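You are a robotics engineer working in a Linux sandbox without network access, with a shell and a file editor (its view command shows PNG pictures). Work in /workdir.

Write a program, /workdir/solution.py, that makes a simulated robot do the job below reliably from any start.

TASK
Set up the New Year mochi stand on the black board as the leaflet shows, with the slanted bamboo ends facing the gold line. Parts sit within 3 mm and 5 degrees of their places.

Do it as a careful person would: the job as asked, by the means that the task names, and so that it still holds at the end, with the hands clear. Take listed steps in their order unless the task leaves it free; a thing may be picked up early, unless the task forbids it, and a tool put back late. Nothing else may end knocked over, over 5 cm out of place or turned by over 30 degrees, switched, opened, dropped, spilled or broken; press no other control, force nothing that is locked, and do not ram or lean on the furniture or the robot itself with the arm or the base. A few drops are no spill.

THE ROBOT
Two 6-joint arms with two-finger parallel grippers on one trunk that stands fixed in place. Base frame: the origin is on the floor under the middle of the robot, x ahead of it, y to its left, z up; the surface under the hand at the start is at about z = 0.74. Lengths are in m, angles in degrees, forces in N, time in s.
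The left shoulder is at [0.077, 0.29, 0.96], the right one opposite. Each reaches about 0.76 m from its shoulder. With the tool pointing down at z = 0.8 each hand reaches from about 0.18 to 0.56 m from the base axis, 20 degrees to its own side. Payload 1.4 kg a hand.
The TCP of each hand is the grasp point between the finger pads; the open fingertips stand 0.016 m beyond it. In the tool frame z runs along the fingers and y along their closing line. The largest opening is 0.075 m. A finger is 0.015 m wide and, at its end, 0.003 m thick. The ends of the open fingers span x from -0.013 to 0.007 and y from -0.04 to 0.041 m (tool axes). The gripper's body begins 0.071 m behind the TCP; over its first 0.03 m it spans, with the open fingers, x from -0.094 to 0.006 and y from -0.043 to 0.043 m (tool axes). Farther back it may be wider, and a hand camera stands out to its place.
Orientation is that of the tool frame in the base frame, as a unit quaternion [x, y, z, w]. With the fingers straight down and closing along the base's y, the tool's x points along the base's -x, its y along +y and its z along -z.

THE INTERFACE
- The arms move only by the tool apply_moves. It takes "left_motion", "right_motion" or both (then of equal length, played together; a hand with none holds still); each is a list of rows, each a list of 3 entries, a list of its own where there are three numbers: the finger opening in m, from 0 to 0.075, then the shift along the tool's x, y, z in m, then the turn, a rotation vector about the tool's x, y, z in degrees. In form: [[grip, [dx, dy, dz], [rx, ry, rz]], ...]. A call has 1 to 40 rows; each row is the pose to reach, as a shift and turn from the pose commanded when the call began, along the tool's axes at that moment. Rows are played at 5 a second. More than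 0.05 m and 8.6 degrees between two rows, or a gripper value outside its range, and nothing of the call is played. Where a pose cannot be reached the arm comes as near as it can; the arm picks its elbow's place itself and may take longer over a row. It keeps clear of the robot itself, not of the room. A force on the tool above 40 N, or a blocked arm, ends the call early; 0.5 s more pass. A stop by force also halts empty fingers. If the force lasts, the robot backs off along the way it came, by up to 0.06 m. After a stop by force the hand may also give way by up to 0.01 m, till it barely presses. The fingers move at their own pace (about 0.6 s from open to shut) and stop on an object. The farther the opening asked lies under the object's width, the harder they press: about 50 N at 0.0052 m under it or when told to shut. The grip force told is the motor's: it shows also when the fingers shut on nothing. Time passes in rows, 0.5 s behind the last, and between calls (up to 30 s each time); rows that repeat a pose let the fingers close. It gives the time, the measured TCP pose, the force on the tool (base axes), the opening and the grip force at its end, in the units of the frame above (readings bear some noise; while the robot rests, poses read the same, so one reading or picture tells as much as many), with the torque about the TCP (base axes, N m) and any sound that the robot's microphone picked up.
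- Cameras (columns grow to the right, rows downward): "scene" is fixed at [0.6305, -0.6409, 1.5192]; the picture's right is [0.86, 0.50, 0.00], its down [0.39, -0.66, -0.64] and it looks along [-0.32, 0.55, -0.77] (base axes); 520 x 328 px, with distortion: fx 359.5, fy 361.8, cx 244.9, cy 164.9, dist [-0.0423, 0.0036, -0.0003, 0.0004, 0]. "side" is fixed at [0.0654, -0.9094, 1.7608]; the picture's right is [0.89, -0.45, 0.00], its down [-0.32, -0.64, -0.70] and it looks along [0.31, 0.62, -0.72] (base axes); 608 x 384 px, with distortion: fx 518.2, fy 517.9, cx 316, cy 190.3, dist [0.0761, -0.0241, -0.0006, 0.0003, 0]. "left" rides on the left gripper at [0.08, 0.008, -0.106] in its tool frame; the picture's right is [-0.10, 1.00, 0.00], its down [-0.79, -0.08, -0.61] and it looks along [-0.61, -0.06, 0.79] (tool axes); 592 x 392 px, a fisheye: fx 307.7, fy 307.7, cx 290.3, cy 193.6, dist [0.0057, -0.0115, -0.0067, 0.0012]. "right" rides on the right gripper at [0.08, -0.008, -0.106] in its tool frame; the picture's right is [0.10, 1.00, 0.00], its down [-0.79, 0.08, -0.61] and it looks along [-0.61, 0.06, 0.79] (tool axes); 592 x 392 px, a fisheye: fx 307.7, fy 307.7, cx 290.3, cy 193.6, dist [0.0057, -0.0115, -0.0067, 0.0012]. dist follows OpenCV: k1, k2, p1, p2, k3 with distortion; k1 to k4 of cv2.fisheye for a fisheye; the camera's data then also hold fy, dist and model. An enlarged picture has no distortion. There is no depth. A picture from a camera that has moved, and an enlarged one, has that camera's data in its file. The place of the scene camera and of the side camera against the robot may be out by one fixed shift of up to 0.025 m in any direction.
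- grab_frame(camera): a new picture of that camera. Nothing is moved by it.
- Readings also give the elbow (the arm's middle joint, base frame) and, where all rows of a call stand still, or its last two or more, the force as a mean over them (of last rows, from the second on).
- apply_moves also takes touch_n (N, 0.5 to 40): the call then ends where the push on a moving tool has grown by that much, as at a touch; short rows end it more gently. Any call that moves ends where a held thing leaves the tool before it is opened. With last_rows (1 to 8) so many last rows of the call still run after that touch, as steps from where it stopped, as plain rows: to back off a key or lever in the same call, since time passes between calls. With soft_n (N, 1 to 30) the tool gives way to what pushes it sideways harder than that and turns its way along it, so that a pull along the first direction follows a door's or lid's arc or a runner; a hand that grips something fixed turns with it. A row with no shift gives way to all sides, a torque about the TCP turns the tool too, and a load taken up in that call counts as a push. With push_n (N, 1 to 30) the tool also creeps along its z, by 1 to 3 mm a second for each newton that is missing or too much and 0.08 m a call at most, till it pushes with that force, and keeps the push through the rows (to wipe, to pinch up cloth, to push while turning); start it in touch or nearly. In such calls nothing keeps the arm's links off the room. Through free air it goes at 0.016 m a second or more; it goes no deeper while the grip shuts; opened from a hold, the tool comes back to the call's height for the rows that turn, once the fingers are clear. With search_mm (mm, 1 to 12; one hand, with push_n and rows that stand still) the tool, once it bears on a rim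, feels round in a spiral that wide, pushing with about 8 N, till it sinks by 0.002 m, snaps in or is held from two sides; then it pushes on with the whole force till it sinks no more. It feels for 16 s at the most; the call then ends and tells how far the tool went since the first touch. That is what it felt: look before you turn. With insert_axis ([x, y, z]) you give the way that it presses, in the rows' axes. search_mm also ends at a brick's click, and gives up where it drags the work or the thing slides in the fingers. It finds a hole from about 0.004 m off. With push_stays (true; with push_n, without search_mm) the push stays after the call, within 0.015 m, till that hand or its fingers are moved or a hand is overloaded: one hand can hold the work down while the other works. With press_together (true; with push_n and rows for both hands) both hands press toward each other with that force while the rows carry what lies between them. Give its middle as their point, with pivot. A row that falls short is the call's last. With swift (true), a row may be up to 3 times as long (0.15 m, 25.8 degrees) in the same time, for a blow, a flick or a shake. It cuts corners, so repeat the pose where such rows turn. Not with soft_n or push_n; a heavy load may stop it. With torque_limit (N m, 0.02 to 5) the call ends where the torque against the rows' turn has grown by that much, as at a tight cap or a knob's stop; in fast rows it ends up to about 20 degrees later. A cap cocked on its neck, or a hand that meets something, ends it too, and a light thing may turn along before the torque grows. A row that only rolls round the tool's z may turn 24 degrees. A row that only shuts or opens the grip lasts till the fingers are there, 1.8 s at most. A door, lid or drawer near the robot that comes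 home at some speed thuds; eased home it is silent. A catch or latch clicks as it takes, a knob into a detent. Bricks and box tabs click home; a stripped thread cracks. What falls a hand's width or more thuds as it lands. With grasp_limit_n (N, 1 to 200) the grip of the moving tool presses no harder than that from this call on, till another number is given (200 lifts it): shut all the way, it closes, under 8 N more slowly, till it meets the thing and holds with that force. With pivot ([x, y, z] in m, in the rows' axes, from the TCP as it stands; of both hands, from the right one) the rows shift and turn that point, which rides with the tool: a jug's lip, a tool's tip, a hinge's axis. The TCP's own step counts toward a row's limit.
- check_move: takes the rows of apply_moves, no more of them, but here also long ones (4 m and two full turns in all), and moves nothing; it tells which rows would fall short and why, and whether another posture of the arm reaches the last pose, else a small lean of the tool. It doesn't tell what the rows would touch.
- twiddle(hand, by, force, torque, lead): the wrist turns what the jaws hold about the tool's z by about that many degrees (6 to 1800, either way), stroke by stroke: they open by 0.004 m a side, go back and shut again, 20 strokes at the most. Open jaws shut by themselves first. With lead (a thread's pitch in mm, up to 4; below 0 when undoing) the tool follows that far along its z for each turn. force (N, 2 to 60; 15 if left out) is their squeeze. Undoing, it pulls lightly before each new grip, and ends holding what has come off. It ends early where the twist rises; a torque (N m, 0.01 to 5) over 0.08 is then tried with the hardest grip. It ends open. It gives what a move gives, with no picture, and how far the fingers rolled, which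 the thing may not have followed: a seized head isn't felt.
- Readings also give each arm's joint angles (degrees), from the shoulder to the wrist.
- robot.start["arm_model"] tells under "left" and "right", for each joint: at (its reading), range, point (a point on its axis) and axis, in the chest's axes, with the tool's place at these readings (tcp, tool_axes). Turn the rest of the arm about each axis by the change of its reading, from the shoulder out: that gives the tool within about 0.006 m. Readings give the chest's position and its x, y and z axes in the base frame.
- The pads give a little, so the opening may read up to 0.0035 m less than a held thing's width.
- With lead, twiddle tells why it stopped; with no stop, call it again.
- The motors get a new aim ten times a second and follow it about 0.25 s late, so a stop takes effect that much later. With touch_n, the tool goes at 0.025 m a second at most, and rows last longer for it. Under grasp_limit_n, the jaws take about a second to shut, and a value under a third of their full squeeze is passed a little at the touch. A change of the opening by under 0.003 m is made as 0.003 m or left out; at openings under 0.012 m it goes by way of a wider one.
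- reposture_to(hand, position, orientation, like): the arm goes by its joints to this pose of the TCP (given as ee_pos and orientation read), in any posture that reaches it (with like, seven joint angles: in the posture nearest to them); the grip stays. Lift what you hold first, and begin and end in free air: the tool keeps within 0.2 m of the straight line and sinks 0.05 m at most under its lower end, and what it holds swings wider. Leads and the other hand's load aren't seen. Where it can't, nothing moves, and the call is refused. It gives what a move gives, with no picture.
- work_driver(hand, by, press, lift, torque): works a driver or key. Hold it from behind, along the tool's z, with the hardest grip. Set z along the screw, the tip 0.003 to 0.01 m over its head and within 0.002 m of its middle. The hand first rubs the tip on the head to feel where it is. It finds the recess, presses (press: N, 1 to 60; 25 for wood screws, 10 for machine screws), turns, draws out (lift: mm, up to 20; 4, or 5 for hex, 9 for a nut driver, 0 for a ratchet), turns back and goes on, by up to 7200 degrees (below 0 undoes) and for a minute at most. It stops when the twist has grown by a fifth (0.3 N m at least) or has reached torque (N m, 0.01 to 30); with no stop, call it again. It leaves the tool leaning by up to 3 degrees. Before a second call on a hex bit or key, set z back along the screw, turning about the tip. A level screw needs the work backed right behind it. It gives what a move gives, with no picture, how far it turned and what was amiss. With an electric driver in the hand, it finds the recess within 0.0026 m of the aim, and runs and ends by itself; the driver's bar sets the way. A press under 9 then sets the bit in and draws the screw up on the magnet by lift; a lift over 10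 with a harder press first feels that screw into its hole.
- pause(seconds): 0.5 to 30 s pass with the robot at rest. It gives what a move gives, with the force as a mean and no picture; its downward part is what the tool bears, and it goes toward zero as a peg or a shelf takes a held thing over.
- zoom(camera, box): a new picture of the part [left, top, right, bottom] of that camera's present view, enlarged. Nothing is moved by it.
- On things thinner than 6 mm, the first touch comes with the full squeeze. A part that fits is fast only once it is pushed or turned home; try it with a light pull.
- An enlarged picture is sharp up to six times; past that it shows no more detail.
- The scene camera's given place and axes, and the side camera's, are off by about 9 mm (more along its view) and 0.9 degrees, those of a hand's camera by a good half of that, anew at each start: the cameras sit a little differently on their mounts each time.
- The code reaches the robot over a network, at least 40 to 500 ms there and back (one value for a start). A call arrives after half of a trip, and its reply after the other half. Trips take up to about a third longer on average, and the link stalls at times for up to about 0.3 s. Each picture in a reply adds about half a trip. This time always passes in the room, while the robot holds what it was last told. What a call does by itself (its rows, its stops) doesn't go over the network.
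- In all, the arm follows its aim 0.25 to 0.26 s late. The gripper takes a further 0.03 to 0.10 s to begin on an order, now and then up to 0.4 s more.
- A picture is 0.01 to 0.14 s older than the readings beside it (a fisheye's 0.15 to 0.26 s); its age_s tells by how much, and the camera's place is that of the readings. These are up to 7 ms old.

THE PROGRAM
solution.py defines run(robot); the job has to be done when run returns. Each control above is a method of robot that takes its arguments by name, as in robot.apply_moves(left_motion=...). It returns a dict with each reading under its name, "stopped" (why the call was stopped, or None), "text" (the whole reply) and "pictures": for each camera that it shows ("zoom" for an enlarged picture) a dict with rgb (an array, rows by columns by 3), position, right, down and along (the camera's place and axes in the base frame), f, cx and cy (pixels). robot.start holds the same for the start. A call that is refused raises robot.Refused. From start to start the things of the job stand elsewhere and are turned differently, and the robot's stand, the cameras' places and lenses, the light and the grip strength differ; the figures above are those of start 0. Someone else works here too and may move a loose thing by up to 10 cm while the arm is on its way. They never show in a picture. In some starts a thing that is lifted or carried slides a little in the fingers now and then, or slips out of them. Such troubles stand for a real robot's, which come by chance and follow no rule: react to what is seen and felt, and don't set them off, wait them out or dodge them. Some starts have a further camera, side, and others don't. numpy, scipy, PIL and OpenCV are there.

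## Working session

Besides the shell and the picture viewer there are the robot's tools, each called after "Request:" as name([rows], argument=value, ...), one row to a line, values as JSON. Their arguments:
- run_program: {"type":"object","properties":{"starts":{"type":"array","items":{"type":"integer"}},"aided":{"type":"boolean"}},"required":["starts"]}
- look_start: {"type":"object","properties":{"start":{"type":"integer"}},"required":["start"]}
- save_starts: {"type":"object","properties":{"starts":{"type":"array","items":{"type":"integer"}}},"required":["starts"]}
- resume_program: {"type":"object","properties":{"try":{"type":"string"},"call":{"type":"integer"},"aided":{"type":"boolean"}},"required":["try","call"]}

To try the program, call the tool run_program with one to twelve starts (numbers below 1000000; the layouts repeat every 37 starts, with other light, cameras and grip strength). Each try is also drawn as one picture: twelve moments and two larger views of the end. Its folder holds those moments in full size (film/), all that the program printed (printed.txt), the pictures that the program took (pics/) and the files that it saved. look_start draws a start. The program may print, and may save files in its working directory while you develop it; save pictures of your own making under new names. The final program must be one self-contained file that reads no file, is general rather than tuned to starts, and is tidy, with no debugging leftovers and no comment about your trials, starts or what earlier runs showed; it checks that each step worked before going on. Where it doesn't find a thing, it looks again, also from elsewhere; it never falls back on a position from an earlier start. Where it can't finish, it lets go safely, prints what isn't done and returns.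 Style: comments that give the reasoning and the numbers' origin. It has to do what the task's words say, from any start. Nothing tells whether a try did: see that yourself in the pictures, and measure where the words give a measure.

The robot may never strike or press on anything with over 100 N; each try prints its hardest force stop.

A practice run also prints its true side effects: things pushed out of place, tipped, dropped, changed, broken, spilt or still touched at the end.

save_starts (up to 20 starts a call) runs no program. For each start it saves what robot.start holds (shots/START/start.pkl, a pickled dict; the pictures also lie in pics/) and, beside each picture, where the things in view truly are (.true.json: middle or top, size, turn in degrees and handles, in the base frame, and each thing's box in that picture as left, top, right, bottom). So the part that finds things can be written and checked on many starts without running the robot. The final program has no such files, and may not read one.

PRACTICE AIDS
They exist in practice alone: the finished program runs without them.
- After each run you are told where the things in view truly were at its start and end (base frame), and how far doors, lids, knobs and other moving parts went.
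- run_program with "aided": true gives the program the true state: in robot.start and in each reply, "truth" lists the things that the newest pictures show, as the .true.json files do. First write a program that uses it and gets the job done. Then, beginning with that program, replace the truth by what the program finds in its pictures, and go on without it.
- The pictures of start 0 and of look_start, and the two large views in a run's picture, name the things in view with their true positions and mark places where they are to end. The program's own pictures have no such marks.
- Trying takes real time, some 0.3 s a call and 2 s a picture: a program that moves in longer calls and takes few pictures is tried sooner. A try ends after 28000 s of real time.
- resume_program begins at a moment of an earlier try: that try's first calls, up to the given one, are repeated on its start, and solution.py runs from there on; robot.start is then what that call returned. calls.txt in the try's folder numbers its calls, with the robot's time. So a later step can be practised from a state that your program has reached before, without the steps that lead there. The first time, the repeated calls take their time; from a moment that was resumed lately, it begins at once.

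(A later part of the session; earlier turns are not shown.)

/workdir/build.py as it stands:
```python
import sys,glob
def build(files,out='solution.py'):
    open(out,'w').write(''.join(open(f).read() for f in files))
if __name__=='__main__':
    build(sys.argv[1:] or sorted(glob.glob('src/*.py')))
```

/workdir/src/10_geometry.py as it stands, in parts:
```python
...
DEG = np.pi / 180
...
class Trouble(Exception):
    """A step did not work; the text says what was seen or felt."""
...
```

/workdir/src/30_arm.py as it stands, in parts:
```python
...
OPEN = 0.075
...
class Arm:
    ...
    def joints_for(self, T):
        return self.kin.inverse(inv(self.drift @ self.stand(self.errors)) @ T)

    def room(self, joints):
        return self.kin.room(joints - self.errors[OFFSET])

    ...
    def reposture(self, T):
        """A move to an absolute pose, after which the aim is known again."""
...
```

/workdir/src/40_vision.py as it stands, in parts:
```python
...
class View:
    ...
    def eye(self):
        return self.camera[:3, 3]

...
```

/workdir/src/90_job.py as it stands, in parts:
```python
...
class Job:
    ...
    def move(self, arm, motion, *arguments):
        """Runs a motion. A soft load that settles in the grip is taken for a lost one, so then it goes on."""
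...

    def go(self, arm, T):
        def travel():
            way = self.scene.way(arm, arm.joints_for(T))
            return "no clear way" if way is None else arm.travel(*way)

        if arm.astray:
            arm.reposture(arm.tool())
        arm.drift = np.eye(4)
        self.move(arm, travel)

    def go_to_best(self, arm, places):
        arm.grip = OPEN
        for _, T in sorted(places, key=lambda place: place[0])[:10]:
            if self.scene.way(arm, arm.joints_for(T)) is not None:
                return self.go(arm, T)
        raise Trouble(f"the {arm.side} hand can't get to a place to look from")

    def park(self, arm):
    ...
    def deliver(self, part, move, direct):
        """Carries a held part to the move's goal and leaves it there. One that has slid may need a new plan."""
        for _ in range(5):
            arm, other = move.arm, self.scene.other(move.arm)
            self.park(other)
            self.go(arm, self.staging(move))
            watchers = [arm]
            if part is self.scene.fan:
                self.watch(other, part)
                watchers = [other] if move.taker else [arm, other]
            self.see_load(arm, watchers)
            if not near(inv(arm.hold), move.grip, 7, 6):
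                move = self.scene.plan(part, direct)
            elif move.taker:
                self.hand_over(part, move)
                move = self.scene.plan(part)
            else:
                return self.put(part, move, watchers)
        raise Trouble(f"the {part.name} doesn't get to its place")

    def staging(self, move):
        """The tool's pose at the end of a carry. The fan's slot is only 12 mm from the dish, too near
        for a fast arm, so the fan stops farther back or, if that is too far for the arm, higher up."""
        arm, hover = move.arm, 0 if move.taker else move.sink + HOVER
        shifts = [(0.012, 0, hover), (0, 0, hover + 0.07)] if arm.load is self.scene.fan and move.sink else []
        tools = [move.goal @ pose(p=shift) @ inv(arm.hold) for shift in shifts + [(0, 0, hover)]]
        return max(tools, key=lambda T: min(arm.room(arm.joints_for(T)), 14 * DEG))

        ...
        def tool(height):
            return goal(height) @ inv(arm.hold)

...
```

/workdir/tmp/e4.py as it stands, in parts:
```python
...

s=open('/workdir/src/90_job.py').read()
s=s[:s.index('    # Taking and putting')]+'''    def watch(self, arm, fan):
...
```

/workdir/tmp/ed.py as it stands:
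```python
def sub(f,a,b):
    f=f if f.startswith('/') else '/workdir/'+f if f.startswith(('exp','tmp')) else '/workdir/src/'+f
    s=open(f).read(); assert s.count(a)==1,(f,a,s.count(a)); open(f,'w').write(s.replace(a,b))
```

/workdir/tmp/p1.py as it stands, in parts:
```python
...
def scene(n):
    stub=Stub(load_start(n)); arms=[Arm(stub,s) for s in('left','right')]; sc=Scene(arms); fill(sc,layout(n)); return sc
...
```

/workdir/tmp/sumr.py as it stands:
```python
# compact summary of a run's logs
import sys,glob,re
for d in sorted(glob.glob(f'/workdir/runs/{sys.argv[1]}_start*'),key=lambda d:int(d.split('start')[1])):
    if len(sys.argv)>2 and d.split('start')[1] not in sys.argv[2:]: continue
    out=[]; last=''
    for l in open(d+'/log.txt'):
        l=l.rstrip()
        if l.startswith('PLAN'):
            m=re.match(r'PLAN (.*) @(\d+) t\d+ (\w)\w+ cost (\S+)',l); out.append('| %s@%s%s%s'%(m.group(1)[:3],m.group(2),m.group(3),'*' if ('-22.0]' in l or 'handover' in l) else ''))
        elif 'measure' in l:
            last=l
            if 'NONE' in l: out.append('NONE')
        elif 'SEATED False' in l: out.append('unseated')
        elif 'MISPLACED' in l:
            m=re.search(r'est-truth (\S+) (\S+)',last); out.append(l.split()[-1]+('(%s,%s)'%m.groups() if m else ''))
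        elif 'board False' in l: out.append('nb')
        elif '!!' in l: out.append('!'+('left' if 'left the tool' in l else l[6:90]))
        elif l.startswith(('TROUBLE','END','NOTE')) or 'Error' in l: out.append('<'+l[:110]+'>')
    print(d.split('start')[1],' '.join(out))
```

```bash
cd /workdir && export PYTHONPATH=$PYTHONPATH:/workdir/tmp && cat tmp/ed.py && python3 - <<'E'
from ed import sub
f='src/90_job.py'
sub(f,'''    def go(self, arm, T):
        def travel():
            way = self.scene.way(arm, arm.joints_for(T))
            return "no clear way" if way is None else arm.travel(*way)

        if arm.astray:
            arm.reposture(arm.tool())
        arm.drift = np.eye(4)
        self.move(arm, travel)

    def go_to_best(self, arm, places):
        arm.grip = OPEN
        for _, T in sorted(places, key=lambda place: place[0])[:10]:
            if self.scene.way(arm, arm.joints_for(T)) is not None:
                return self.go(arm, T)
        raise Trouble(f"the {arm.side} hand can't get to a place to look from")
''','''    def go(self, arm, *tools):
        """Goes to the first of these poses to which there is a clear way."""
        def travel():
            way = next(filter(None, (self.scene.way(arm, arm.joints_for(T)) for T in tools)), None)
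            return arm.travel(*way) if way else "no clear way"

        if arm.astray:
            arm.reposture(arm.tool())
        arm.drift = np.eye(4)
        self.move(arm, travel)

    def go_to_best(self, arm, viewpoints):
        arm.grip = OPEN
        self.go(arm, *(T for _, T in sorted(viewpoints, key=lambda viewpoint: viewpoint[0])[:10]))
''')
sub(f,'self.go(arm, self.staging(move))','self.go(arm, *self.stagings(move))')
sub(f,'''    def staging(self, move):
        """The tool's pose at the end of a carry. The fan's slot is only 12 mm from the dish, too near
        for a fast arm, so the fan stops farther back or, if that is too far for the arm, higher up."""''','''    def stagings(self, move):
        """Poses of the tool for the end of a carry, the best first. The fan's slot is only 12 mm from the dish,
        too near for a fast arm, so the fan stops farther back or, if that is too far for the arm, higher up."""''')
sub(f,'''        return max(tools, key=lambda T: min(arm.room(arm.joints_for(T)), 14 * DEG))''','''        tools = [T for T in tools if arm.room(arm.joints_for(T)) > 0]
        return sorted(tools, key=lambda T: -min(arm.room(arm.joints_for(T)), 14 * DEG))''')
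E
python3 build.py && (python3 tmp/sim.py 11 5 & python3 tmp/sim.py 15 17; wait)
```

```text
def sub(f,a,b):
    f=f if f.startswith('/') else '/workdir/'+f if f.startswith(('exp','tmp')) else '/workdir/src/'+f
    s=open(f).read(); assert s.count(a)==1,(f,a,s.count(a)); open(f,'w').write(s.replace(a,b))
15 0 10s/286s pedr 0.2 | disl 0.4 | larr 1.0 | smar 0.7 | orar 0.5 | fanHr 3.0 | face 0.38 | fanl 1.0 | tight | face 0.87 | posl 0.4 | pos*r 1.5 | posr 0.4 OK
11 0 13s/277s pedl 0.2 | disl 0.1 | larr 1.1 | smar 0.7 | orar 0.6 | fanHr 2.8 | face 0.68 | fanl 0.4 | TROUBLE the left arm: no clear way | fanl 0.4 | TROUBLE the left arm: no clear way | fanHl 1.9 | face 0.59 | fanr 0.4 | tight | face 0.93 | posl 0.4 | posr 2.2 OK
17 0 12s/261s pedl 0.2 | disl 0.1 | larr 1.1 | smar 0.7 | orar 0.8 | fanHr 2.9 | face 0.83 | fanl 0.4 | tight | face 0.85 | posr 0.8 | posl 0.4 OK
5 0 9s/280s pedr 0.2 | disl 0.4 | larr 1.0 | smar 0.7 | orar 2.0 | fanHr 4.2 | face 0.81 | fanl 1.0 | tight | face 0.87 | posl 0.5 | pos*r 1.5 | posr 0.4 OKTraceback (most recent call last):
  File "<stdin>", line 3, in <module>
  File "/workdir/tmp/ed.py", line 3, in sub
    s=open(f).read(); assert s.count(a)==1,(f,a,s.count(a)); open(f,'w').write(s.replace(a,b))
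      ~~~~^^^
FileNotFoundError: [Errno 2] No such file or directory: '/workdir/src/src/90_job.py'
```

```bash
cd /workdir && export PYTHONPATH=$PYTHONPATH:/workdir/tmp && python3 - <<'E'
from ed import sub
f='90_job.py'
sub(f,'''    def go(self, arm, T):
        def travel():
            way = self.scene.way(arm, arm.joints_for(T))
            return "no clear way" if way is None else arm.travel(*way)

        if arm.astray:
            arm.reposture(arm.tool())
        arm.drift = np.eye(4)
        self.move(arm, travel)

    def go_to_best(self, arm, places):
        arm.grip = OPEN
        for _, T in sorted(places, key=lambda place: place[0])[:10]:
            if self.scene.way(arm, arm.joints_for(T)) is not None:
                return self.go(arm, T)
        raise Trouble(f"the {arm.side} hand can't get to a place to look from")
''','''    def go(self, arm, *tools):
        """Goes to the first of these poses to which there is a clear way."""
        def travel():
            way = next(filter(None, (self.scene.way(arm, arm.joints_for(T)) for T in tools)), None)
            return arm.travel(*way) if way else "no clear way"

        if arm.astray:
            arm.reposture(arm.tool())
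        arm.drift = np.eye(4)
        self.move(arm, travel)

    def go_to_best(self, arm, viewpoints):
        arm.grip = OPEN
        self.go(arm, *(T for _, T in sorted(viewpoints, key=lambda viewpoint: viewpoint[0])[:10]))
''')
sub(f,'self.go(arm, self.staging(move))','self.go(arm, *self.stagings(move))')
sub(f,'''    def staging(self, move):
        """The tool's pose at the end of a carry. The fan's slot is only 12 mm from the dish, too near
        for a fast arm, so the fan stops farther back or, if that is too far for the arm, higher up."""''','''    def stagings(self, move):
        """Poses of the tool for the end of a carry, the best first. The fan's slot is only 12 mm from the dish,
        too near for a fast arm, so the fan stops farther back or, if that is too far for the arm, higher up."""''')
sub(f,'''        return max(tools, key=lambda T: min(arm.room(arm.joints_for(T)), 14 * DEG))''','''        tools = [T for T in tools if arm.room(arm.joints_for(T)) > 0]
        return sorted(tools, key=lambda T: -min(arm.room(arm.joints_for(T)), 14 * DEG))''')
E
python3 build.py && (python3 tmp/sim.py 11 5 & python3 tmp/sim.py 15 17; wait)
```

```text
15 0 9s/286s pedr 0.2 | disl 0.4 | larr 1.0 | smar 0.7 | orar 0.5 | fanHr 3.0 | face 0.38 | fanl 1.0 | tight | face 0.87 | posl 0.4 | pos*r 1.5 | posr 0.4 OK
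11 0 11s/254s pedl 0.2 | disl 0.1 | larr 1.1 | smar 0.7 | orar 0.6 | fanHr 2.8 | face 0.68 | fanl 0.4 | tight | face 0.93 | posl 0.4 | posr 2.2 OK
5 0 10s/280s pedr 0.2 | disl 0.4 | larr 1.0 | smar 0.7 | orar 2.0 | fanHr 4.2 | face 0.81 | fanl 1.0 | tight | face 0.87 | posl 0.5 | pos*r 1.5 | posr 0.4 OK
17 0 12s/261s pedl 0.2 | disl 0.1 | larr 1.1 | smar 0.7 | orar 0.8 | fanHr 2.9 | face 0.83 | fanl 0.4 | tight | face 0.85 | posr 0.8 | posl 0.4 OK
```

```bash
cd /workdir && python3 build.py src/*.py exp/hook.py
```

```text
(no output)
```

Request:
run_program(starts=[0,2,3,4,5,18], aided=true)

```text
start 0: the program ran to its end; ended at 428 s after 273 calls; force stops 0; side effects: none; picture: runs/021_start0/film.png
truly, at the start (base frame, m): wooden pedestal middle [0.487, 0.238, 0.764], turned 9.0 degrees; offering dish middle [0.378, 0.134, 0.753], turned -95.0 degrees; large round mochi middle [0.344, -0.281, 0.751], turned -64.0 degrees; small round mochi middle [0.45, -0.319, 0.749], turned 103.0 degrees; little orange middle [0.328, -0.056, 0.752], turned 90.0 degrees; paper fan middle [0.547, -0.341, 0.827], turned -122.0 degrees; bamboo posy middle [0.321, 0.301, 0.791], turned -132.0 degrees; bamboo posy middle [0.347, -0.435, 0.791], turned -126.0 degrees; lacquer board middle [0.458, -0.095, 0.756], turned -90.0 degrees
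truly, at the end (base frame, m): wooden pedestal middle [0.452, -0.095, 0.786], turned 90.0 degrees; offering dish middle [0.452, -0.095, 0.815], turned 179.0 degrees; large round mochi middle [0.453, -0.097, 0.825], turned -117.0 degrees; small round mochi middle [0.453, -0.097, 0.846], turned -166.0 degrees; little orange middle [0.452, -0.097, 0.868], turned -90.0 degrees; paper fan middle [0.519, -0.095, 0.825], turned -89.0 degrees; bamboo posy middle [0.452, 0.002, 0.806], turned -91.0 degrees; bamboo posy middle [0.453, -0.192, 0.806], turned -90.0 degrees; thumb nut middle [0.352, 0.535, 0.749], turned 90.0 degrees; thumb nut middle [0.352, 0.615, 0.749], turned 90.0 degrees; wooden pusher middle [0.442, 0.515, 0.768], turned 90.0 degrees; wooden pusher middle [0.442, 0.6, 0.768], turned 90.0 degrees; teacup lid middle [0.32, -0.74, 0.755], turned 90.0 degrees; wooden pusher middle [0.522, 0.565, 0.768], turned 90.0 degrees; blue teacup middle [0.29, -0.85, 0.773], turned 90.0 degrees; wooden saucer middle [0.42, -0.83, 0.748], turned 90.0 degrees

start 2: the program ran to its end; ended at 1329 s after 731 calls; force stops 0; side effects: none; picture: runs/021_start2/film.png
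truly, at the start (base frame, m): wooden pedestal middle [0.414, 0.216, 0.764], turned 93.0 degrees; offering dish middle [0.543, 0.242, 0.753], turned 86.0 degrees; large round mochi middle [0.354, -0.107, 0.751], turned -61.0 degrees; small round mochi middle [0.388, -0.354, 0.749], turned 46.0 degrees; little orange middle [0.363, 0.053, 0.752], turned -117.0 degrees; paper fan middle [0.526, -0.325, 0.827], turned -96.0 degrees; bamboo posy middle [0.5, 0.365, 0.791], turned 110.0 degrees; bamboo posy middle [0.467, -0.446, 0.791], turned 104.0 degrees; stone holder middle [0.528, -0.325, 0.757], turned -96.0 degrees; teacup lid middle [0.37, -0.69, 0.755], turned 90.0 degrees; lacquer board middle [0.508, -0.045, 0.756], turned -90.0 degrees; thumb nut middle [0.402, 0.585, 0.749], turned 90.0 degrees; wooden pusher middle [0.492, 0.565, 0.768], turned 90.0 degrees; blue teacup middle [0.34, -0.8, 0.773], turned 90.0 degrees
truly, at the end (base frame, m): wooden pedestal middle [0.502, -0.043, 0.786], turned 91.0 degrees; offering dish middle [0.502, -0.044, 0.815], turned 1.0 degrees; large round mochi middle [0.502, -0.045, 0.825], turned -109.0 degrees; small round mochi middle [0.502, -0.043, 0.846], turned 173.0 degrees; little orange middle [0.502, -0.043, 0.868], turned -89.0 degrees; paper fan middle [0.568, -0.042, 0.825], turned -90.0 degrees; bamboo posy middle [0.376, 0.1, 0.758], turned 85.0 degrees; bamboo posy middle [0.467, -0.446, 0.791], turned 104.0 degrees; thumb nut middle [0.402, 0.585, 0.749], turned 90.0 degrees; teacup lid middle [0.37, -0.69, 0.755], turned 90.0 degrees; thumb nut middle [0.402, 0.665, 0.749], turned 90.0 degrees; wooden pusher middle [0.492, 0.565, 0.768], turned 90.0 degrees; blue teacup middle [0.34, -0.8, 0.773],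 turned 90.0 degrees; wooden pusher middle [0.492, 0.65, 0.768], turned 90.0 degrees; wooden pusher middle [0.572, 0.615, 0.768], turned 90.0 degrees; wooden saucer middle [0.47, -0.78, 0.748], turned 90.0 degrees

start 3: the program ran to its end; ended at 193 s after 112 calls; force stops 0; side effects: ny large is still touched; picture: runs/021_start3/film.png
truly, at the start (base frame, m): wooden pedestal middle [0.399, 0.427, 0.764], turned 128.0 degrees; offering dish middle [0.565, 0.303, 0.753], turned -111.0 degrees; large round mochi middle [0.35, -0.227, 0.751], turned 178.0 degrees; small round mochi middle [0.606, -0.316, 0.749], turned 107.0 degrees; little orange middle [0.314, 0.037, 0.752], turned -41.0 degrees; paper fan middle [0.493, -0.302, 0.827], turned -117.0 degrees; bamboo posy middle [0.389, 0.219, 0.791], turned -6.0 degrees; bamboo posy middle [0.316, -0.107, 0.791], turned 9.0 degrees; lacquer board middle [0.458, 0.005, 0.756], turned -90.0 degrees; stone holder middle [0.494, -0.303, 0.757], turned -117.0 degrees; wooden pusher middle [0.442, 0.615, 0.768], turned 90.0 degrees; thumb nut middle [0.352, 0.635, 0.749], turned 90.0 degrees
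truly, at the end (base frame, m): wooden pedestal middle [0.452, 0.005, 0.786], turned 90.0 degrees; offering dish middle [0.453, 0.004, 0.815], turned -90.0 degrees; large round mochi middle [0.23, -0.517, 0.968], turned 171.0 degrees; small round mochi middle [0.606, -0.316, 0.749], turned 107.0 degrees; little orange middle [0.314, 0.037, 0.752], turned -41.0 degrees; paper fan middle [0.493, -0.302, 0.827], turned -117.0 degrees; bamboo posy middle [0.389, 0.219, 0.791], turned -6.0 degrees; bamboo posy middle [0.316, -0.107, 0.791], turned 9.0 degrees; teacup lid middle [0.32, -0.64, 0.755], turned 90.0 degrees; thumb nut middle [0.352, 0.635, 0.749], turned 90.0 degrees; blue teacup middle [0.29, -0.75, 0.773], turned 90.0 degrees; wooden pusher middle [0.442, 0.615, 0.768], turned 90.0 degrees; thumb nut middle [0.352, 0.715, 0.749], turned 90.0 degrees; wooden pusher middle [0.442, 0.7, 0.768], turned 90.0 degrees; wooden saucer middle [0.42, -0.73, 0.748], turned 90.0 degrees; wooden pusher middle [0.522, 0.665, 0.768], turned 90.0 degrees

start 4: the program ran to its end; ended at 863 s after 476 calls; force stops 0; side effects: none; picture: runs/021_start4/film.png
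truly, at the start (base frame, m): wooden pedestal middle [0.339, 0.121, 0.764], turned 131.0 degrees; offering dish middle [0.563, 0.184, 0.753], turned 42.0 degrees; large round mochi middle [0.378, -0.321, 0.751], turned -11.0 degrees; small round mochi middle [0.317, -0.033, 0.749], turned -17.0 degrees; little orange middle [0.487, -0.447, 0.752], turned -113.0 degrees; paper fan middle [0.486, -0.358, 0.827], turned -55.0 degrees; bamboo posy middle [0.436, 0.199, 0.791], turned 154.0 degrees; bamboo posy middle [0.36, -0.456, 0.791], turned -20.0 degrees; stone holder middle [0.487, -0.357, 0.757], turned -55.0 degrees; lacquer board middle [0.458, -0.095, 0.756], turned -90.0 degrees; mochi stand leaflet middle [0.717, -0.127, 0.873], turned -95.0 degrees
truly, at the end (base frame, m): wooden pedestal middle [0.452, -0.095, 0.786], turned 90.0 degrees; offering dish middle [0.451, -0.094, 0.815], turned 0.0 degrees; large round mochi middle [0.451, -0.095, 0.825], turned -14.0 degrees; small round mochi middle [0.451, -0.094, 0.846], turned -34.0 degrees; little orange middle [0.451, -0.095, 0.868], turned -92.0 degrees; paper fan middle [0.514, -0.095, 0.825], turned -90.0 degrees; bamboo posy middle [0.453, 0.003, 0.806], turned -90.0 degrees; bamboo posy middle [0.452, -0.192, 0.806], turned -90.0 degrees; thumb nut middle [0.352, 0.535, 0.749], turned 90.0 degrees; thumb nut middle [0.352, 0.615, 0.749], turned 90.0 degrees; wooden pusher middle [0.442, 0.515, 0.768], turned 90.0 degrees; wooden pusher middle [0.442, 0.6, 0.768], turned 90.0 degrees; teacup lid middle [0.32, -0.74, 0.755], turned 90.0 degrees; stone holder middle [0.488, -0.357, 0.757], turned -55.0 degrees; wooden pusher middle [0.522, 0.565, 0.768], turned 90.0 degrees; blue teacup middle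 [0.29, -0.85, 0.773], turned 90.0 degrees

start 5: the program ran to its end; ended at 327 s after 174 calls; force stops 0; side effects: none; picture: runs/021_start5/film.png
truly, at the start (base frame, m): wooden pedestal middle [0.417, 0.002, 0.764], turned 52.0 degrees; offering dish middle [0.597, 0.229, 0.753], turned 51.0 degrees; large round mochi middle [0.454, -0.361, 0.751], turned 30.0 degrees; small round mochi middle [0.562, -0.477, 0.749], turned -130.0 degrees; little orange middle [0.459, -0.281, 0.752], turned 52.0 degrees; paper fan middle [0.696, -0.369, 0.827], turned -104.0 degrees; bamboo posy middle [0.482, 0.144, 0.791], turned -139.0 degrees; bamboo posy middle [0.598, -0.304, 0.791], turned 64.0 degrees; thumb nut middle [0.452, 0.535, 0.749], turned 90.0 degrees; lacquer board middle [0.558, -0.095, 0.756], turned -90.0 degrees; wooden pusher middle [0.542, 0.515, 0.768], turned 90.0 degrees; thumb nut middle [0.452, 0.615, 0.749], turned 90.0 degrees; wooden pusher middle [0.542, 0.6, 0.768], turned 90.0 degrees; wooden pusher middle [0.622, 0.565, 0.768], turned 90.0 degrees; stone holder middle [0.698, -0.369, 0.757], turned -104.0 degrees
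truly, at the end (base frame, m): wooden pedestal middle [0.552, -0.095, 0.786], turned 0.0 degrees; offering dish middle [0.553, -0.096, 0.815], turned 90.0 degrees; large round mochi middle [0.553, -0.096, 0.825], turned -22.0 degrees; small round mochi middle [0.554, -0.095, 0.846], turned -76.0 degrees; little orange middle [0.552, -0.096, 0.868], turned -89.0 degrees; paper fan middle [0.696, -0.369, 0.827], turned -104.0 degrees; bamboo posy middle [0.482, 0.144, 0.791], turned -139.0 degrees; bamboo posy middle [0.598, -0.304, 0.791], turned 64.0 degrees; thumb nut middle [0.452, 0.615, 0.749], turned 90.0 degrees; teacup lid middle [0.42, -0.74, 0.755], turned 90.0 degrees; blue teacup middle [0.39, -0.85, 0.773], turned 90.0 degrees

start 18: the program ran to its end; ended at 354 s after 215 calls; force stops 0; side effects: ny large is still touched; picture: runs/021_start18/film.png
truly, at the start (base frame, m): wooden pedestal middle [0.371, 0.17, 0.764], turned -46.0 degrees; offering dish middle [0.525, 0.334, 0.753], turned 172.0 degrees; large round mochi middle [0.389, -0.184, 0.751], turned -148.0 degrees; small round mochi middle [0.371, -0.03, 0.749], turned -134.0 degrees; little orange middle [0.353, 0.073, 0.752], turned 137.0 degrees; paper fan middle [0.502, -0.196, 0.827], turned -116.0 degrees; bamboo posy middle [0.399, 0.39, 0.791], turned -81.0 degrees; bamboo posy middle [0.686, -0.258, 0.791], turned -18.0 degrees; lacquer board middle [0.508, 0.005, 0.756], turned -90.0 degrees; stone holder middle [0.503, -0.197, 0.757], turned -116.0 degrees
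truly, at the end (base frame, m): wooden pedestal middle [0.502, 0.005, 0.786], turned 0.0 degrees; offering dish middle [0.502, 0.005, 0.815], turned 89.0 degrees; large round mochi middle [0.21, 0.528, 0.973], turned -95.0 degrees; small round mochi middle [0.371, -0.03, 0.749], turned -134.0 degrees; little orange middle [0.353, 0.073, 0.752], turned 137.0 degrees; paper fan middle [0.502, -0.196, 0.827], turned -116.0 degrees; bamboo posy middle [0.399, 0.39, 0.791], turned -81.0 degrees; bamboo posy middle [0.686, -0.258, 0.791], turned -18.0 degrees; thumb nut middle [0.402, 0.635, 0.749], turned 90.0 degrees; teacup lid middle [0.37, -0.64, 0.755], turned 90.0 degrees; blue teacup middle [0.34, -0.75, 0.773], turned 90.0 degrees; thumb nut middle [0.402, 0.715, 0.749], turned 90.0 degrees; wooden pusher middle [0.492, 0.615, 0.768], turned 90.0 degrees; wooden pusher middle [0.492, 0.7, 0.768], turned 90.0 degrees; wooden saucer middle [0.47, -0.73, 0.748], turned 90.0 degrees; wooden pusher middle [0.572, 0.665, 0.768], turned 90.0 degrees
```

```bash
cd /workdir && python3 tmp/sumr.py 021
```

```text
0 | ped@20l 0.16(0.5,0.0) | dis@43r 0.27(-0.5,-0.4) | lar@66r 0.64(-0.3,-0.2) | sma@88r 0.62(-1.2,-0.7) | ora@106r 0.57(0.3,-0.7) | fan@126r 1.48(0.4,0.6) | fan@164r 0.51(-0.0,0.9) | pos@200l 0.33(0.9,0.8) | pos@227r 0.26(-0.7,-0.5) 0.37(0.5,0.9) 0.29(0.5,0.5) 0.69(-0.1,0.6) 0.49(-0.3,0.9) 0.40(0.0,0.9) 0.69(0.8,0.8) 0.29(0.5,0.7) 0.50(0.3,-0.4) <END @273 t428 cpu 34>
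2 | ped@20l 0.28(0.8,-0.1) | dis@45l 0.49(0.4,-0.3) | lar@72r <TROUBLE @84 t159 the large mochi has slipped out of the fingers> | lar@105r unseated unseated unseated 0.92(0.2,0.6) | lar@154r 0.68(-0.3,0.7) | sma@177r 0.50(0.1,-0.3) | ora@201r 0.45(0.6,0.9) | fan@228r* | fan@252l unseated unseated 1.16(0.6,0.9) | fan@318l unseated unseated unseated unseated <TROUBLE @421 t690 the fan won't go into its place> | fan@421l unseated unseated unseated unseated <TROUBLE @499 t807 the fan won't go into its place> | fan@499l* | fan@514r unseated 0.52(1.3,0.9) | pos@569l <TROUBLE @584 t975 the posy has slipped out of the fingers> <TROUBLE @622 t1061 not found: posy> <TROUBLE @658 t1147 not found: posy> <TROUBLE @694 t1234 not found: posy> <TROUBLE @730 t1320 not found: posy> <END @731 t1329 cpu 87>
3 | ped@20l 0.18(0.4,0.4) | dis@44l 0.44(-0.2,0.2) | lar@72r | lar@85r NONE <TROUBLE @88 t153 the large mochi isn't in the hand as it should be> | lar@89r NONE <TROUBLE @92 t158 the large mochi isn't in the hand as it should be> | lar@93r* NONE <TROUBLE @99 t169 the large mochi isn't in the hand as it should be> | lar@100r* NONE <TROUBLE @103 t176 the large mochi isn't in the hand as it should be> | lar@104r* NONE <TROUBLE @110 t185 the large mochi isn't in the hand as it should be> <END @112 t192 cpu 27>
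4 | ped@20r NONE <TROUBLE @23 t54 the pedestal isn't where it was> | ped@27l 0.11(0.3,0.0) | dis@50l 0.35(-0.0,1.1) | lar@78r 0.81(-0.3,0.6) | lar@104r 0.78(0.1,-0.1) | lar@122r unseated unseated 0.65(0.5,-1.6) | sma@159r 0.97(0.2,-0.6) | sma@181r 0.54(0.4,-1.0) | ora@202r | ora@205r 0.24(0.7,0.1) | fan@222r | fan@236r 2.12(2.3,-0.4) | fan@266r unseated 1.26(1.7,-0.4) | fan@323r 0.59(1.6,-0.6) | pos@358l* | pos@375l 0.62(0.5,1.0) | pos@401r 0.73(1.0,-0.7) | pos@429r 0.31(-0.4,-1.2) 0.33(0.7,0.5) 0.36(1.8,-0.7) 0.58(2.0,0.8) NONE NONE 0.50(2.6,0.4) 1.14(1.9,1.3) 0.73(-0.3,-2.9) <END @476 t863 cpu 66>
5 | ped@20r 0.14(0.2,-0.1) | dis@42l unseated 0.26(-0.4,0.6) | lar@86r 0.37(-1.1,-0.0) | sma@111r 0.62(-1.4,0.4) | ora@131r 0.77(-0.3,-0.2) | ora@152r 0.50(-0.4,0.4) <TROUBLE @173 t321 no grip takes the fan toward its place> <TROUBLE @173 t321 no grip takes the fan toward its place> <TROUBLE @173 t321 no grip takes the fan toward its place> <TROUBLE @173 t321 no grip takes the fan toward its place> <TROUBLE @173 t321 no grip takes the fan toward its place> <END @174 t327 cpu 27>
18 | ped@20l 0.18(0.5,0.0) | dis@40l 0.33(-0.1,-0.4) | lar@63r <TROUBLE @76 t141 the large mochi has slipped out of the fingers> | lar@97r unseated NONE <TROUBLE @120 t216 the large mochi isn't in the hand as it should be> | lar@121r 1.14(0.2,0.5) | lar@130l nb NONE | lar@138l nb NONE | lar@145l unseated unseated NONE <TROUBLE @191 t316 the large mochi isn't in the hand as it should be> | lar@192l NONE <TROUBLE @198 t323 the large mochi isn't in the hand as it should be> | lar@199l* NONE <TROUBLE @202 t331 the large mochi isn't in the hand as it should be> | lar@203l* NONE <TROUBLE @209 t342 the large mochi isn't in the hand as it should be> | lar@210l* NONE <TROUBLE @213 t347 the large mochi isn't in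 the hand as it should be> <END @215 t354 cpu 32>
```

```bash
cd /workdir/runs && for d in 021_*; do echo $d $(stat -c %y $d/log.txt $d/printed.txt | cut -c12-19) $(ls $d/pics | grep -c png); done; ls 021_start3; sed -n '/PLAN large/,$p' 021_start3/log.txt | head -50
```

```text
021_start0 14:16:06 13:56:57 142
021_start18 14:11:40 13:56:01 101
021_start2 14:57:07 13:56:51 360
021_start3 14:04:56 13:56:01 56
021_start4 14:34:59 13:56:01 237
021_start5 14:09:53 13:56:01 78
calls.txt
calls_text.txt
film
film.png
log.txt
moves.pkl
pics
printed.txt
snaps.pkl
solution.py
views.pkl
PLAN large mochi @72 t123 right cost 1.3 19/38  > 19/44 goal [0.0, -0.0, 51.0] 
  measure large mochi @76 t136 q0.93 n137 [-1.0 0.6 2.6 | 0.1 -0.2 -0.0] est-truth -0.8 0.4 z0.4 yaw 0.0 lean 0.2/0
  approach @77 t140 [-0.7 0.1 0.2 | -0.1 0.2 -0.1]
  measure large mochi @79 t140 q0.94 n137 [-0.4 -0.6 0.2 | -0.3 -0.1 -0.0] est-truth -1.2 -0.1 z0.6 yaw 0.0 lean 0.3/0
  grip @80 t142 61.0 -> 60.8 mm 0.1 N
  grip @81 t143 0.0 -> 50.0 mm 7.6 N
  board True q0.97 n589 seen [0.1 -0.7 -0.1 | -0.1 -0.2 -0.3] drift [-0.0 0.1 -0.0 | 0.0 0.1 0.1]
  measure large mochi @85 t150 q0.65 n102 [-3.6 -2.9 -8.7 | -0.2 -0.8 0.0] est-truth -3.4 -4.3 z9.0 yaw 0.0 lean 0.6/13
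PLAN large mochi @85 t150 right cost 0.1 18/39 held > 18/46 goal [0.0, -0.0, 51.0] 
  board True q0.94 n485 seen [0.2 -0.6 -0.2 | -0.1 -0.1 -0.1] drift [0.0 0.1 0.0 | 0.0 0.0 0.1]
  measure large mochi @88 t153 q0.41 n94 NONE
TROUBLE @88 t153 the large mochi isn't in the hand as it should be
PLAN large mochi @89 t156 right cost 0.1 18/36 held > 18/46 goal [0.0, -0.0, 51.0] 
  board True q0.93 n535 seen [0.1 0.1 -0.1 | -0.0 -0.1 -0.0] drift [-0.0 -0.0 0.1 | 0.0 0.1 0.0]
  measure large mochi @92 t158 q0.50 n97 NONE
TROUBLE @92 t158 the large mochi isn't in the hand as it should be
PLAN large mochi @93 t160 right cost 2.1 17/37 held > 18/52 goal [-47.0, -221.0, -22.0] 
  measure large mochi @96 t167 q0.57 n93 [1.2 8.0 -2.0 | -0.7 -1.5 0.0] est-truth 4.0 5.2 z3.2 yaw 0.0 lean 1.4/12
  measure large mochi @99 t169 q0.49 n90 NONE
TROUBLE @99 t169 the large mochi isn't in the hand as it should be
PLAN large mochi @100 t172 right cost 2.2 18/57 held > 18/45 goal [-67.0, -221.0, -22.0] 
  measure large mochi @103 t176 q0.47 n96 NONE
TROUBLE @103 t176 the large mochi isn't in the hand as it should be
PLAN large mochi @104 t179 right cost 2.2 18/48 held > 18/45 goal [-67.0, -221.0, -22.0] 
  measure large mochi @107 t183 q0.53 n92 [4.5 2.8 -4.7 | -1.2 0.5 0.0] est-truth 3.9 2.7 z4.0 yaw 0.0 lean 2.0/12
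  measure large mochi @110 t185 q0.49 n94 NONE
TROUBLE @110 t185 the large mochi isn't in the hand as it should be
END @112 t192 cpu 27
```

```bash
cd /workdir && cat tmp/v3.py tmp/rv.py; sed -n '/PLAN large/,$p' runs/021_start18/log.txt | head -120
```

```text
from rv import *
ims=[]
for a in sys.argv[1:]:
    run,idx,*ns=a.split(':'); R=Run(run)
    for n in ns:
        n=int(n); v=R.view(n); p=R.sc.parts[int(idx)]
        f=climb([v],p.shape,p.pose,spread(2,2,2,2))
        im=draw(v,[(p.shape,f.pose)],1,1.0); cv2.putText(im,'%d q%.2f'%(n,f.quality),(5,20),0,.6,(0,255,0),2); ims.append(fitsize(im,600))
mont(ims,'tmp/s.png',3)
import sys; sys.path.insert(0,'/workdir/tmp'); sys.path.insert(0,'/workdir')
from dev import *
_SC={}
class Run:
    def __init__(s,name):
        s.V,st=pickle.load(open(f'/workdir/runs/{name}/views.pkl','rb')); s.stub=Stub(st)
        s.arms=[Arm(s.stub,x) for x in('left','right')]; s.sc=Scene(s.arms); s.eyes=Eyes(s.stub,s.sc); s.by={v['n']:v for v in s.V}
    def view(s,n):
        d=s.by[n]; a=s.arms[d['side']=='right']; o=s.sc.other(a); sc=s.sc
        a.q,a.aim,a.width,a.errors,a.drift=d['q'],d['q']+d['lag'],d['opening'],d['errors'],d['drift']; o.q,o.aim,o.width,o.errors=d['other']; o.drift=np.eye(4)
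        for t,T in zip((sc.board,sc.leaflet,sc.holder,*sc.parts),d['poses']): t.pose=T
        return s.eyes.update([HandView(d['pic'],a)])[0]
    def part(s,name): return [p for p in s.sc.parts if p.name==name][0]
    def img(s,n,names=(),scale=1):
        v=s.view(n); im=draw(v,[(t.shape,t.pose) for t in s.sc.things() if t.name in names],scale,1); cv2.putText(im,str(n),(5,20),0,.6,(0,255,0),2); return im
TN={'pedestal':('wooden pedestal',0),'dish':('offering dish',0),'large mochi':('large round mochi',0),'small mochi':('small round mochi',0),'orange':('little orange',90),'fan':('paper fan',90),'posy':('bamboo posy',90)}
def truth(R,n,part):
    """true pose (upright) of the part in the scene frame of view n"""
    B=[t for v in R.V for t in v['truth'] or [] if t['name']=='lacquer board'][0]; B=standing(B['centre'][0]-.006,B['centre'][1],.762)
    G=R.sc.board.pose@inv(B); c=[t for t in R.by[n]['truth'] if t['name']==TN[part.name][0]]
    if not c: return None
    t=min(c,key=lambda t:np.linalg.norm(apply(G,np.array(t['centre']))-part.pose[:3,3]))
    return G@standing(*t['centre'][:2],t['centre'][2]-t['size'][2]/2 if t.get('tilt',0) else t['foot_top_z'][0],(t['yaw']+TN[part.name][1])*DEG)
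PLAN large mochi @63 t111 right cost 1.3 29/52  > 29/41 goal [0.0, -0.0, 51.0] 
  measure large mochi @67 t123 q0.93 n137 [0.3 -1.4 1.8 | -0.2 -0.1 0.0] est-truth 0.9 -1.1 z0.1 yaw 0.0 lean 0.2/0
  approach @68 t128 [1.8 -2.6 0.8 | 0.0 -0.3 -0.0]
  measure large mochi @70 t128 q0.98 n117 [0.5 0.1 0.3 | -0.6 0.0 -0.0] est-truth 1.4 -0.9 z0.4 yaw 0.0 lean 0.8/0
  nudge [-0.5 0.6 -0.7 | -0.1 -0.1 -0.1]
  grip @72 t131 61.0 -> 62.2 mm 0.8 N
  grip @73 t133 0.0 -> 47.2 mm 9.3 N
   !! stopped 74 stopped in row 7 (right hand): the held thing left the tool; the commanded pose is now the measured one
  feels False 0.0 mm 0.1 N
TROUBLE @76 t141 the large mochi has slipped out of the fingers
  feels False 0.0 mm 0.1 N
  find large mochi 1 none
  find large mochi 8 q0.95 n80 (0.399 -0.183 1) est-truth 0.4 -0.9 z-1.7 yaw 0.0 lean 0.0/0
PLAN large mochi @97 t182 right cost 1.3 30/49  > 29/41 goal [0.0, -0.0, 51.0] 
  measure large mochi @100 t187 q0.92 n137 [1.0 -0.5 1.8 | -0.2 0.0 -0.0] est-truth 1.3 -1.3 z0.1 yaw 0.0 lean 0.2/0
  approach @101 t191 [-0.4 -1.0 -0.1 | 0.0 0.0 -0.1]
  measure large mochi @103 t191 q0.98 n117 [0.6 -0.7 0.0 | -0.6 0.1 -0.0] est-truth 1.9 -1.9 z0.1 yaw 0.0 lean 0.8/0
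  grip @104 t194 61.0 -> 61.8 mm 0.0 N
  grip @105 t195 0.0 -> 52.2 mm 2.0 N
  board True q0.94 n641 seen [1.3 1.4 1.0 | 0.3 -0.0 0.2] drift [-0.1 -0.3 0.1 | -0.0 -0.0 -0.0]
  measure large mochi @109 t202 q0.62 n66 [4.6 -0.4 -2.6 | 0.0 1.0 -0.0] est-truth 4.4 -0.1 z-0.6 yaw 0.0 lean 2.1/1
  board True q0.94 n658 seen [-0.8 -0.7 -1.0 | 0.1 0.0 0.0] drift [0.2 0.1 0.2 | -0.1 0.0 -0.0]
  measure large mochi @112 t204 q0.59 n73 [0.6 -2.1 0.1 | -0.6 -0.1 0.0] est-truth -0.2 -3.0 z2.1 yaw 0.0 lean 0.7/1
  approach @113 t208 [2.9 3.6 0.1 | 0.7 -0.6 -0.2]
  nudge [3.4 3.3 1.8 | 0.2 -0.7 0.7]
  nudge [3.3 3.3 1.8 | 0.1 -0.6 1.2]
  nudge [3.5 2.9 2.0 | -0.2 -0.7 1.5]
  nudge [3.8 3.2 1.9 | -0.2 -0.8 1.6]
  SEATED False [3.8 3.2 3.4 | -0.2 -0.8 1.6]
  board True q0.94 n657 seen [0.6 0.1 -0.4 | -0.0 -0.0 -0.1] drift [-0.2 -0.0 0.4 | -0.1 0.0 0.1]
  measure large mochi @120 t216 q0.29 n106 NONE
TROUBLE @120 t216 the large mochi isn't in the hand as it should be
PLAN large mochi @121 t218 right cost 0.8 29/35 held > 31/50 goal [0.0, -0.0, 51.0] 
  board True q0.93 n582 seen [-0.3 -0.7 -0.7 | -0.0 0.0 0.0] drift [0.1 0.4 0.4 | -0.0 0.0 0.0]
  measure large mochi @124 t220 q0.70 n75 [0.1 1.3 -2.0 | 1.9 -0.3 -0.0] est-truth 0.5 -2.3 z1.1 yaw 0.0 lean 1.6/1
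  approach @125 t224 [-0.9 -0.3 -1.0 | 0.4 0.0 0.3]
  nudge [-0.4 0.1 0.6 | 0.1 -0.3 0.4]
  SEATED True [-0.4 0.1 2.1 | 0.1 -0.3 0.4]
  grip @127 t227 71.0 -> 71.4 mm 0.0 N
  board True q0.93 n622 seen [-0.3 0.3 -0.2 | 0.0 0.0 0.0] drift [0.2 0.0 0.4 | -0.0 -0.0 -0.0]
  measure large mochi @130 t229 q0.96 n137 [-1.3 2.7 1.0 | 0.2 -0.1 -0.0] est-truth 0.2 0.5 z0.5 yaw 0.0 lean 0.2/0
  MISPLACED large mochi 1.14
PLAN large mochi @130 t229 left cost 1.3 30/47  > 29/46 goal [0.0, -0.0, 51.0] 
  board True q0.96 n629 seen [0.8 0.6 -0.3 | 0.0 -0.1 0.1] drift [-0.5 -0.4 0.3 | -0.0 0.1 -0.1]
  measure large mochi @134 t242 q0.96 n137 [-0.1 0.1 0.1 | -0.1 0.2 0.0] est-truth 0.2 0.6 z0.5 yaw 0.0 lean 0.1/0
  approach @135 t246 [3.2 15.4 7.4 | 2.3 -0.3 0.4]
  board False q0.57 n580 seen [0.1 0.4 -0.0 | -0.2 -0.0 -0.1] drift [-0.5 -0.4 0.3 | -0.0 0.1 -0.1]
  measure large mochi @137 t246 q0.36 n118 NONE
PLAN large mochi @138 t249 left cost 1.2 29/47  > 29/46 goal [0.0, -0.0, 51.0] 
  board True q0.83 n660 seen [0.0 -0.0 -0.0 | -0.0 -0.0 -0.0] drift [0.8 -0.6 0.6 | 0.4 0.4 0.1]
  measure large mochi @141 t251 q0.92 n138 [-1.4 5.3 0.2 | 0.2 0.2 0.0] est-truth 0.9 -1.2 z0.7 yaw 0.0 lean 0.4/0
  approach @142 t256 [1.3 9.3 8.0 | 1.1 0.3 -0.3]
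  board False q0.57 n561 seen [0.1 0.1 -0.1 | -0.1 -0.0 -0.1] drift [0.8 -0.6 0.6 | 0.4 0.4 0.1]
  measure large mochi @144 t256 q0.49 n136 NONE
PLAN large mochi @145 t259 left cost 1.2 29/54  > 29/48 goal [0.0, -0.0, 51.0] 
  board True q0.83 n532 seen [-0.0 -0.0 0.0 | -0.0 0.0 0.0] drift [-0.7 -1.3 0.6 | 0.2 -0.1 -0.1]
  measure large mochi @148 t263 q0.93 n137 [0.8 0.2 -0.0 | -0.1 -0.1 -0.0] est-truth 0.7 -0.0 z0.7 yaw 0.0 lean 0.2/0
  approach @149 t267 [3.3 4.3 -1.4 | -0.2 0.0 0.1]
  board True q0.83 n466 seen [0.0 -0.1 -0.1 | -0.0 -0.0 -0.0] drift [0.3 0.8 0.3 | 0.0 -0.0 0.1]
  measure large mochi @151 t267 q0.96 n109 [0.9 2.1 0.1 | -0.1 0.0 0.0] est-truth 0.6 0.1 z0.8 yaw 0.0 lean 0.2/0
  nudge [4.7 3.4 -1.3 | -0.5 0.0 0.5]
  nudge [4.0 0.6 -0.9 | -1.3 0.4 0.1]
  nudge [3.5 -0.4 -0.9 | -1.6 0.5 -0.1]
  grip @155 t274 61.0 -> 61.2 mm 0.1 N
  grip @156 t275 0.0 -> 51.6 mm 2.1 N
  board True q0.86 n578 seen [-0.3 0.2 0.1 | -0.0 -0.4 -0.1] drift [0.3 -0.2 -0.1 | 0.0 0.3 0.1]
  measure large mochi @160 t281 q0.59 n106 [-0.5 3.3 -4.3 | 2.1 -0.6 -0.0] est-truth -1.5 3.7 z3.4 yaw 0.0 lean 2.7/6
  board True q0.87 n585 seen [-0.3 0.0 -0.4 | -0.0 0.1 -0.2] drift [0.4 -0.2 0.2 | 0.0 0.2 0.2]
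  measure large mochi @163 t284 q0.60 n99 [-0.1 -0.0 -0.1 | 0.0 -1.4 -0.0] est-truth -1.3 3.6 z2.7 yaw 0.0 lean 1.1/5
  board True q0.85 n559 seen [-0.1 0.0 -0.0 | 0.0 0.0 -0.0] drift [-0.6 -1.7 -0.1 | -0.0 -0.0 0.2]
  measure large mochi @166 t286 q0.64 n92 [1.9 -0.8 -1.1 | 0.8 -0.1 -0.0] est-truth 1.7 2.5 z2.6 yaw 0.0 lean 1.7/6
  approach @167 t289 [2.0 3.1 -1.0 | 0.4 -0.4 -0.5]
  nudge [2.0 -0.5 0.1 | -0.6 -0.2 -0.9]
  nudge [1.6 -1.1 -0.1 | -0.9 -0.1 -0.8]
  nudge [1.4 -1.2 0.0 | -0.9 -0.1 -0.7]
  nudge [1.1 -1.5 -0.1 | -1.1 0.1 -0.8]
  SEATED False [1.1 -1.5 1.4 | -1.1 0.1 -0.8]
  board True q0.85 n613 seen [-0.8 -1.8 -0.6 | -0.1 -0.2 0.1] drift [0.2 0.1 0.4 | 0.0 0.2 0.1]
  measure large mochi @174 t296 q0.54 n103 [-2.0 1.3 1.2 | 0.2 -0.8 -0.0] est-truth -2.0 4.5 z3.8 yaw 0.0 lean 1.3/5
  board True q0.90 n576 seen [0.2 -0.4 0.5 | -0.1 0.0 -0.2] drift [-0.1 0.3 -0.1 | 0.1 0.1 0.3]
  measure large mochi @177 t299 q0.51 n95 [1.2 -0.8 -0.4 | 0.3 -0.6 -0.0] est-truth 0.2 3.5 z1.1 yaw 0.0 lean 0.7/4
  approach @178 t303 [2.8 -4.0 -4.0 | -0.7 -0.8 0.0]
  nudge [4.2 -4.1 -2.3 | -0.0 -1.2 -2.2]
  nudge [3.2 -3.8 -2.9 | -0.2 -1.1 -0.3]
  nudge [-0.2 -1.1 -3.0 | 0.3 -0.4 -0.3]
  nudge [-1.9 0.9 -2.6 | 0.8 -0.3 -0.2]
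  SEATED False [-1.9 0.9 -1.1 | 0.8 -0.3 -0.2]
  board True q0.88 n570 seen [0.5 1.7 -0.5 | 0.1 0.2 0.1] drift [-0.5 -1.1 0.3 | 0.0 -0.1 0.2]
  measure large mochi @185 t311 q0.51 n96 [0.5 2.0 3.3 | -0.1 -0.3 -0.0] est-truth -2.8 5.1 z3.1 yaw 0.0 lean 0.7/2
  board True q0.86 n582 seen [-0.8 -1.6 0.6 | 0.0 -0.2 -0.0] drift [0.3 0.3 -0.2 | 0.0 0.1 0.2]
  measure large mochi @188 t313 q0.53 n92 [1.4 -0.5 -1.1 | 0.1 0.9 0.0] est-truth -1.2 4.2 z2.4 yaw 0.0 lean 2.4/2
  board True q0.87 n595 seen [-0.2 0.3 -0.7 | -0.0 -0.1 0.1] drift [0.4 -0.0 0.4 | 0.0 0.1 0.1]
  measure large mochi @191 t316 q0.41 n94 NONE
TROUBLE @191 t316 the large mochi isn't in the hand as it should be
PLAN large mochi @192 t318 left cost 1.1 26/42 held > 28/47 goal [0.0, -0.0, 51.0] 
  board True q0.86 n611 seen [0.1 -0.0 -0.0 | 0.0 -0.0 0.0] drift [-0.0 -0.3 0.1 | -0.1 0.2 -0.1]
  measure large mochi @195 t320 q0.52 n100 [-1.1 0.5 0.8 | -0.9 -1.9 0.0] est-truth -4.4 4.9 z3.9 yaw 0.0 lean 0.3/1
  board True q0.89 n579 seen [-0.1 -0.2 0.2 | -0.0 0.1 -0.2] drift [0.1 -0.1 -0.1 | -0.1 0.1 0.1]
  measure large mochi @198 t323 q0.47 n98 NONE
TROUBLE @198 t323 the large mochi isn't in the hand as it should be
PLAN large mochi @199 t325 left cost 2.7 25/36 held > 26/55 goal [-87.0, 241.0, -22.0] 
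  measure large mochi @202 t331 q0.41 n97 NONE
TROUBLE @202 t331 the large mochi isn't in the hand as it should be
PLAN large mochi @203 t334 left cost 2.7 25/59 held > 26/52 goal [-87.0, 241.0, -22.0] 
  measure large mochi @206 t339 q0.50 n103 [-3.0 -1.4 1.4 | 0.6 -1.7 -0.0] est-truth -8.7 0.7 z3.7 yaw 0.0 lean 1.2/1
  measure large mochi @209 t342 q0.42 n92 NONE
TROUBLE @209 t342 the large mochi isn't in the hand as it should be
PLAN large mochi @210 t344 left cost 2.6 24/57 held > 24/54 goal [-87.0, 241.0, -22.0] 
  measure large mochi @213 t347 q0.47 n103 NONE
TROUBLE @213 t347 the large mochi isn't in the hand as it should be
END @215 t354 cpu 32
```

```bash
cd /workdir && export PYTHONPATH=$PYTHONPATH:/workdir/tmp && python3 tmp/v3.py 021_start3:2:79:85:88 021_start18:2:109:120:160
```

```text
(no output)
```

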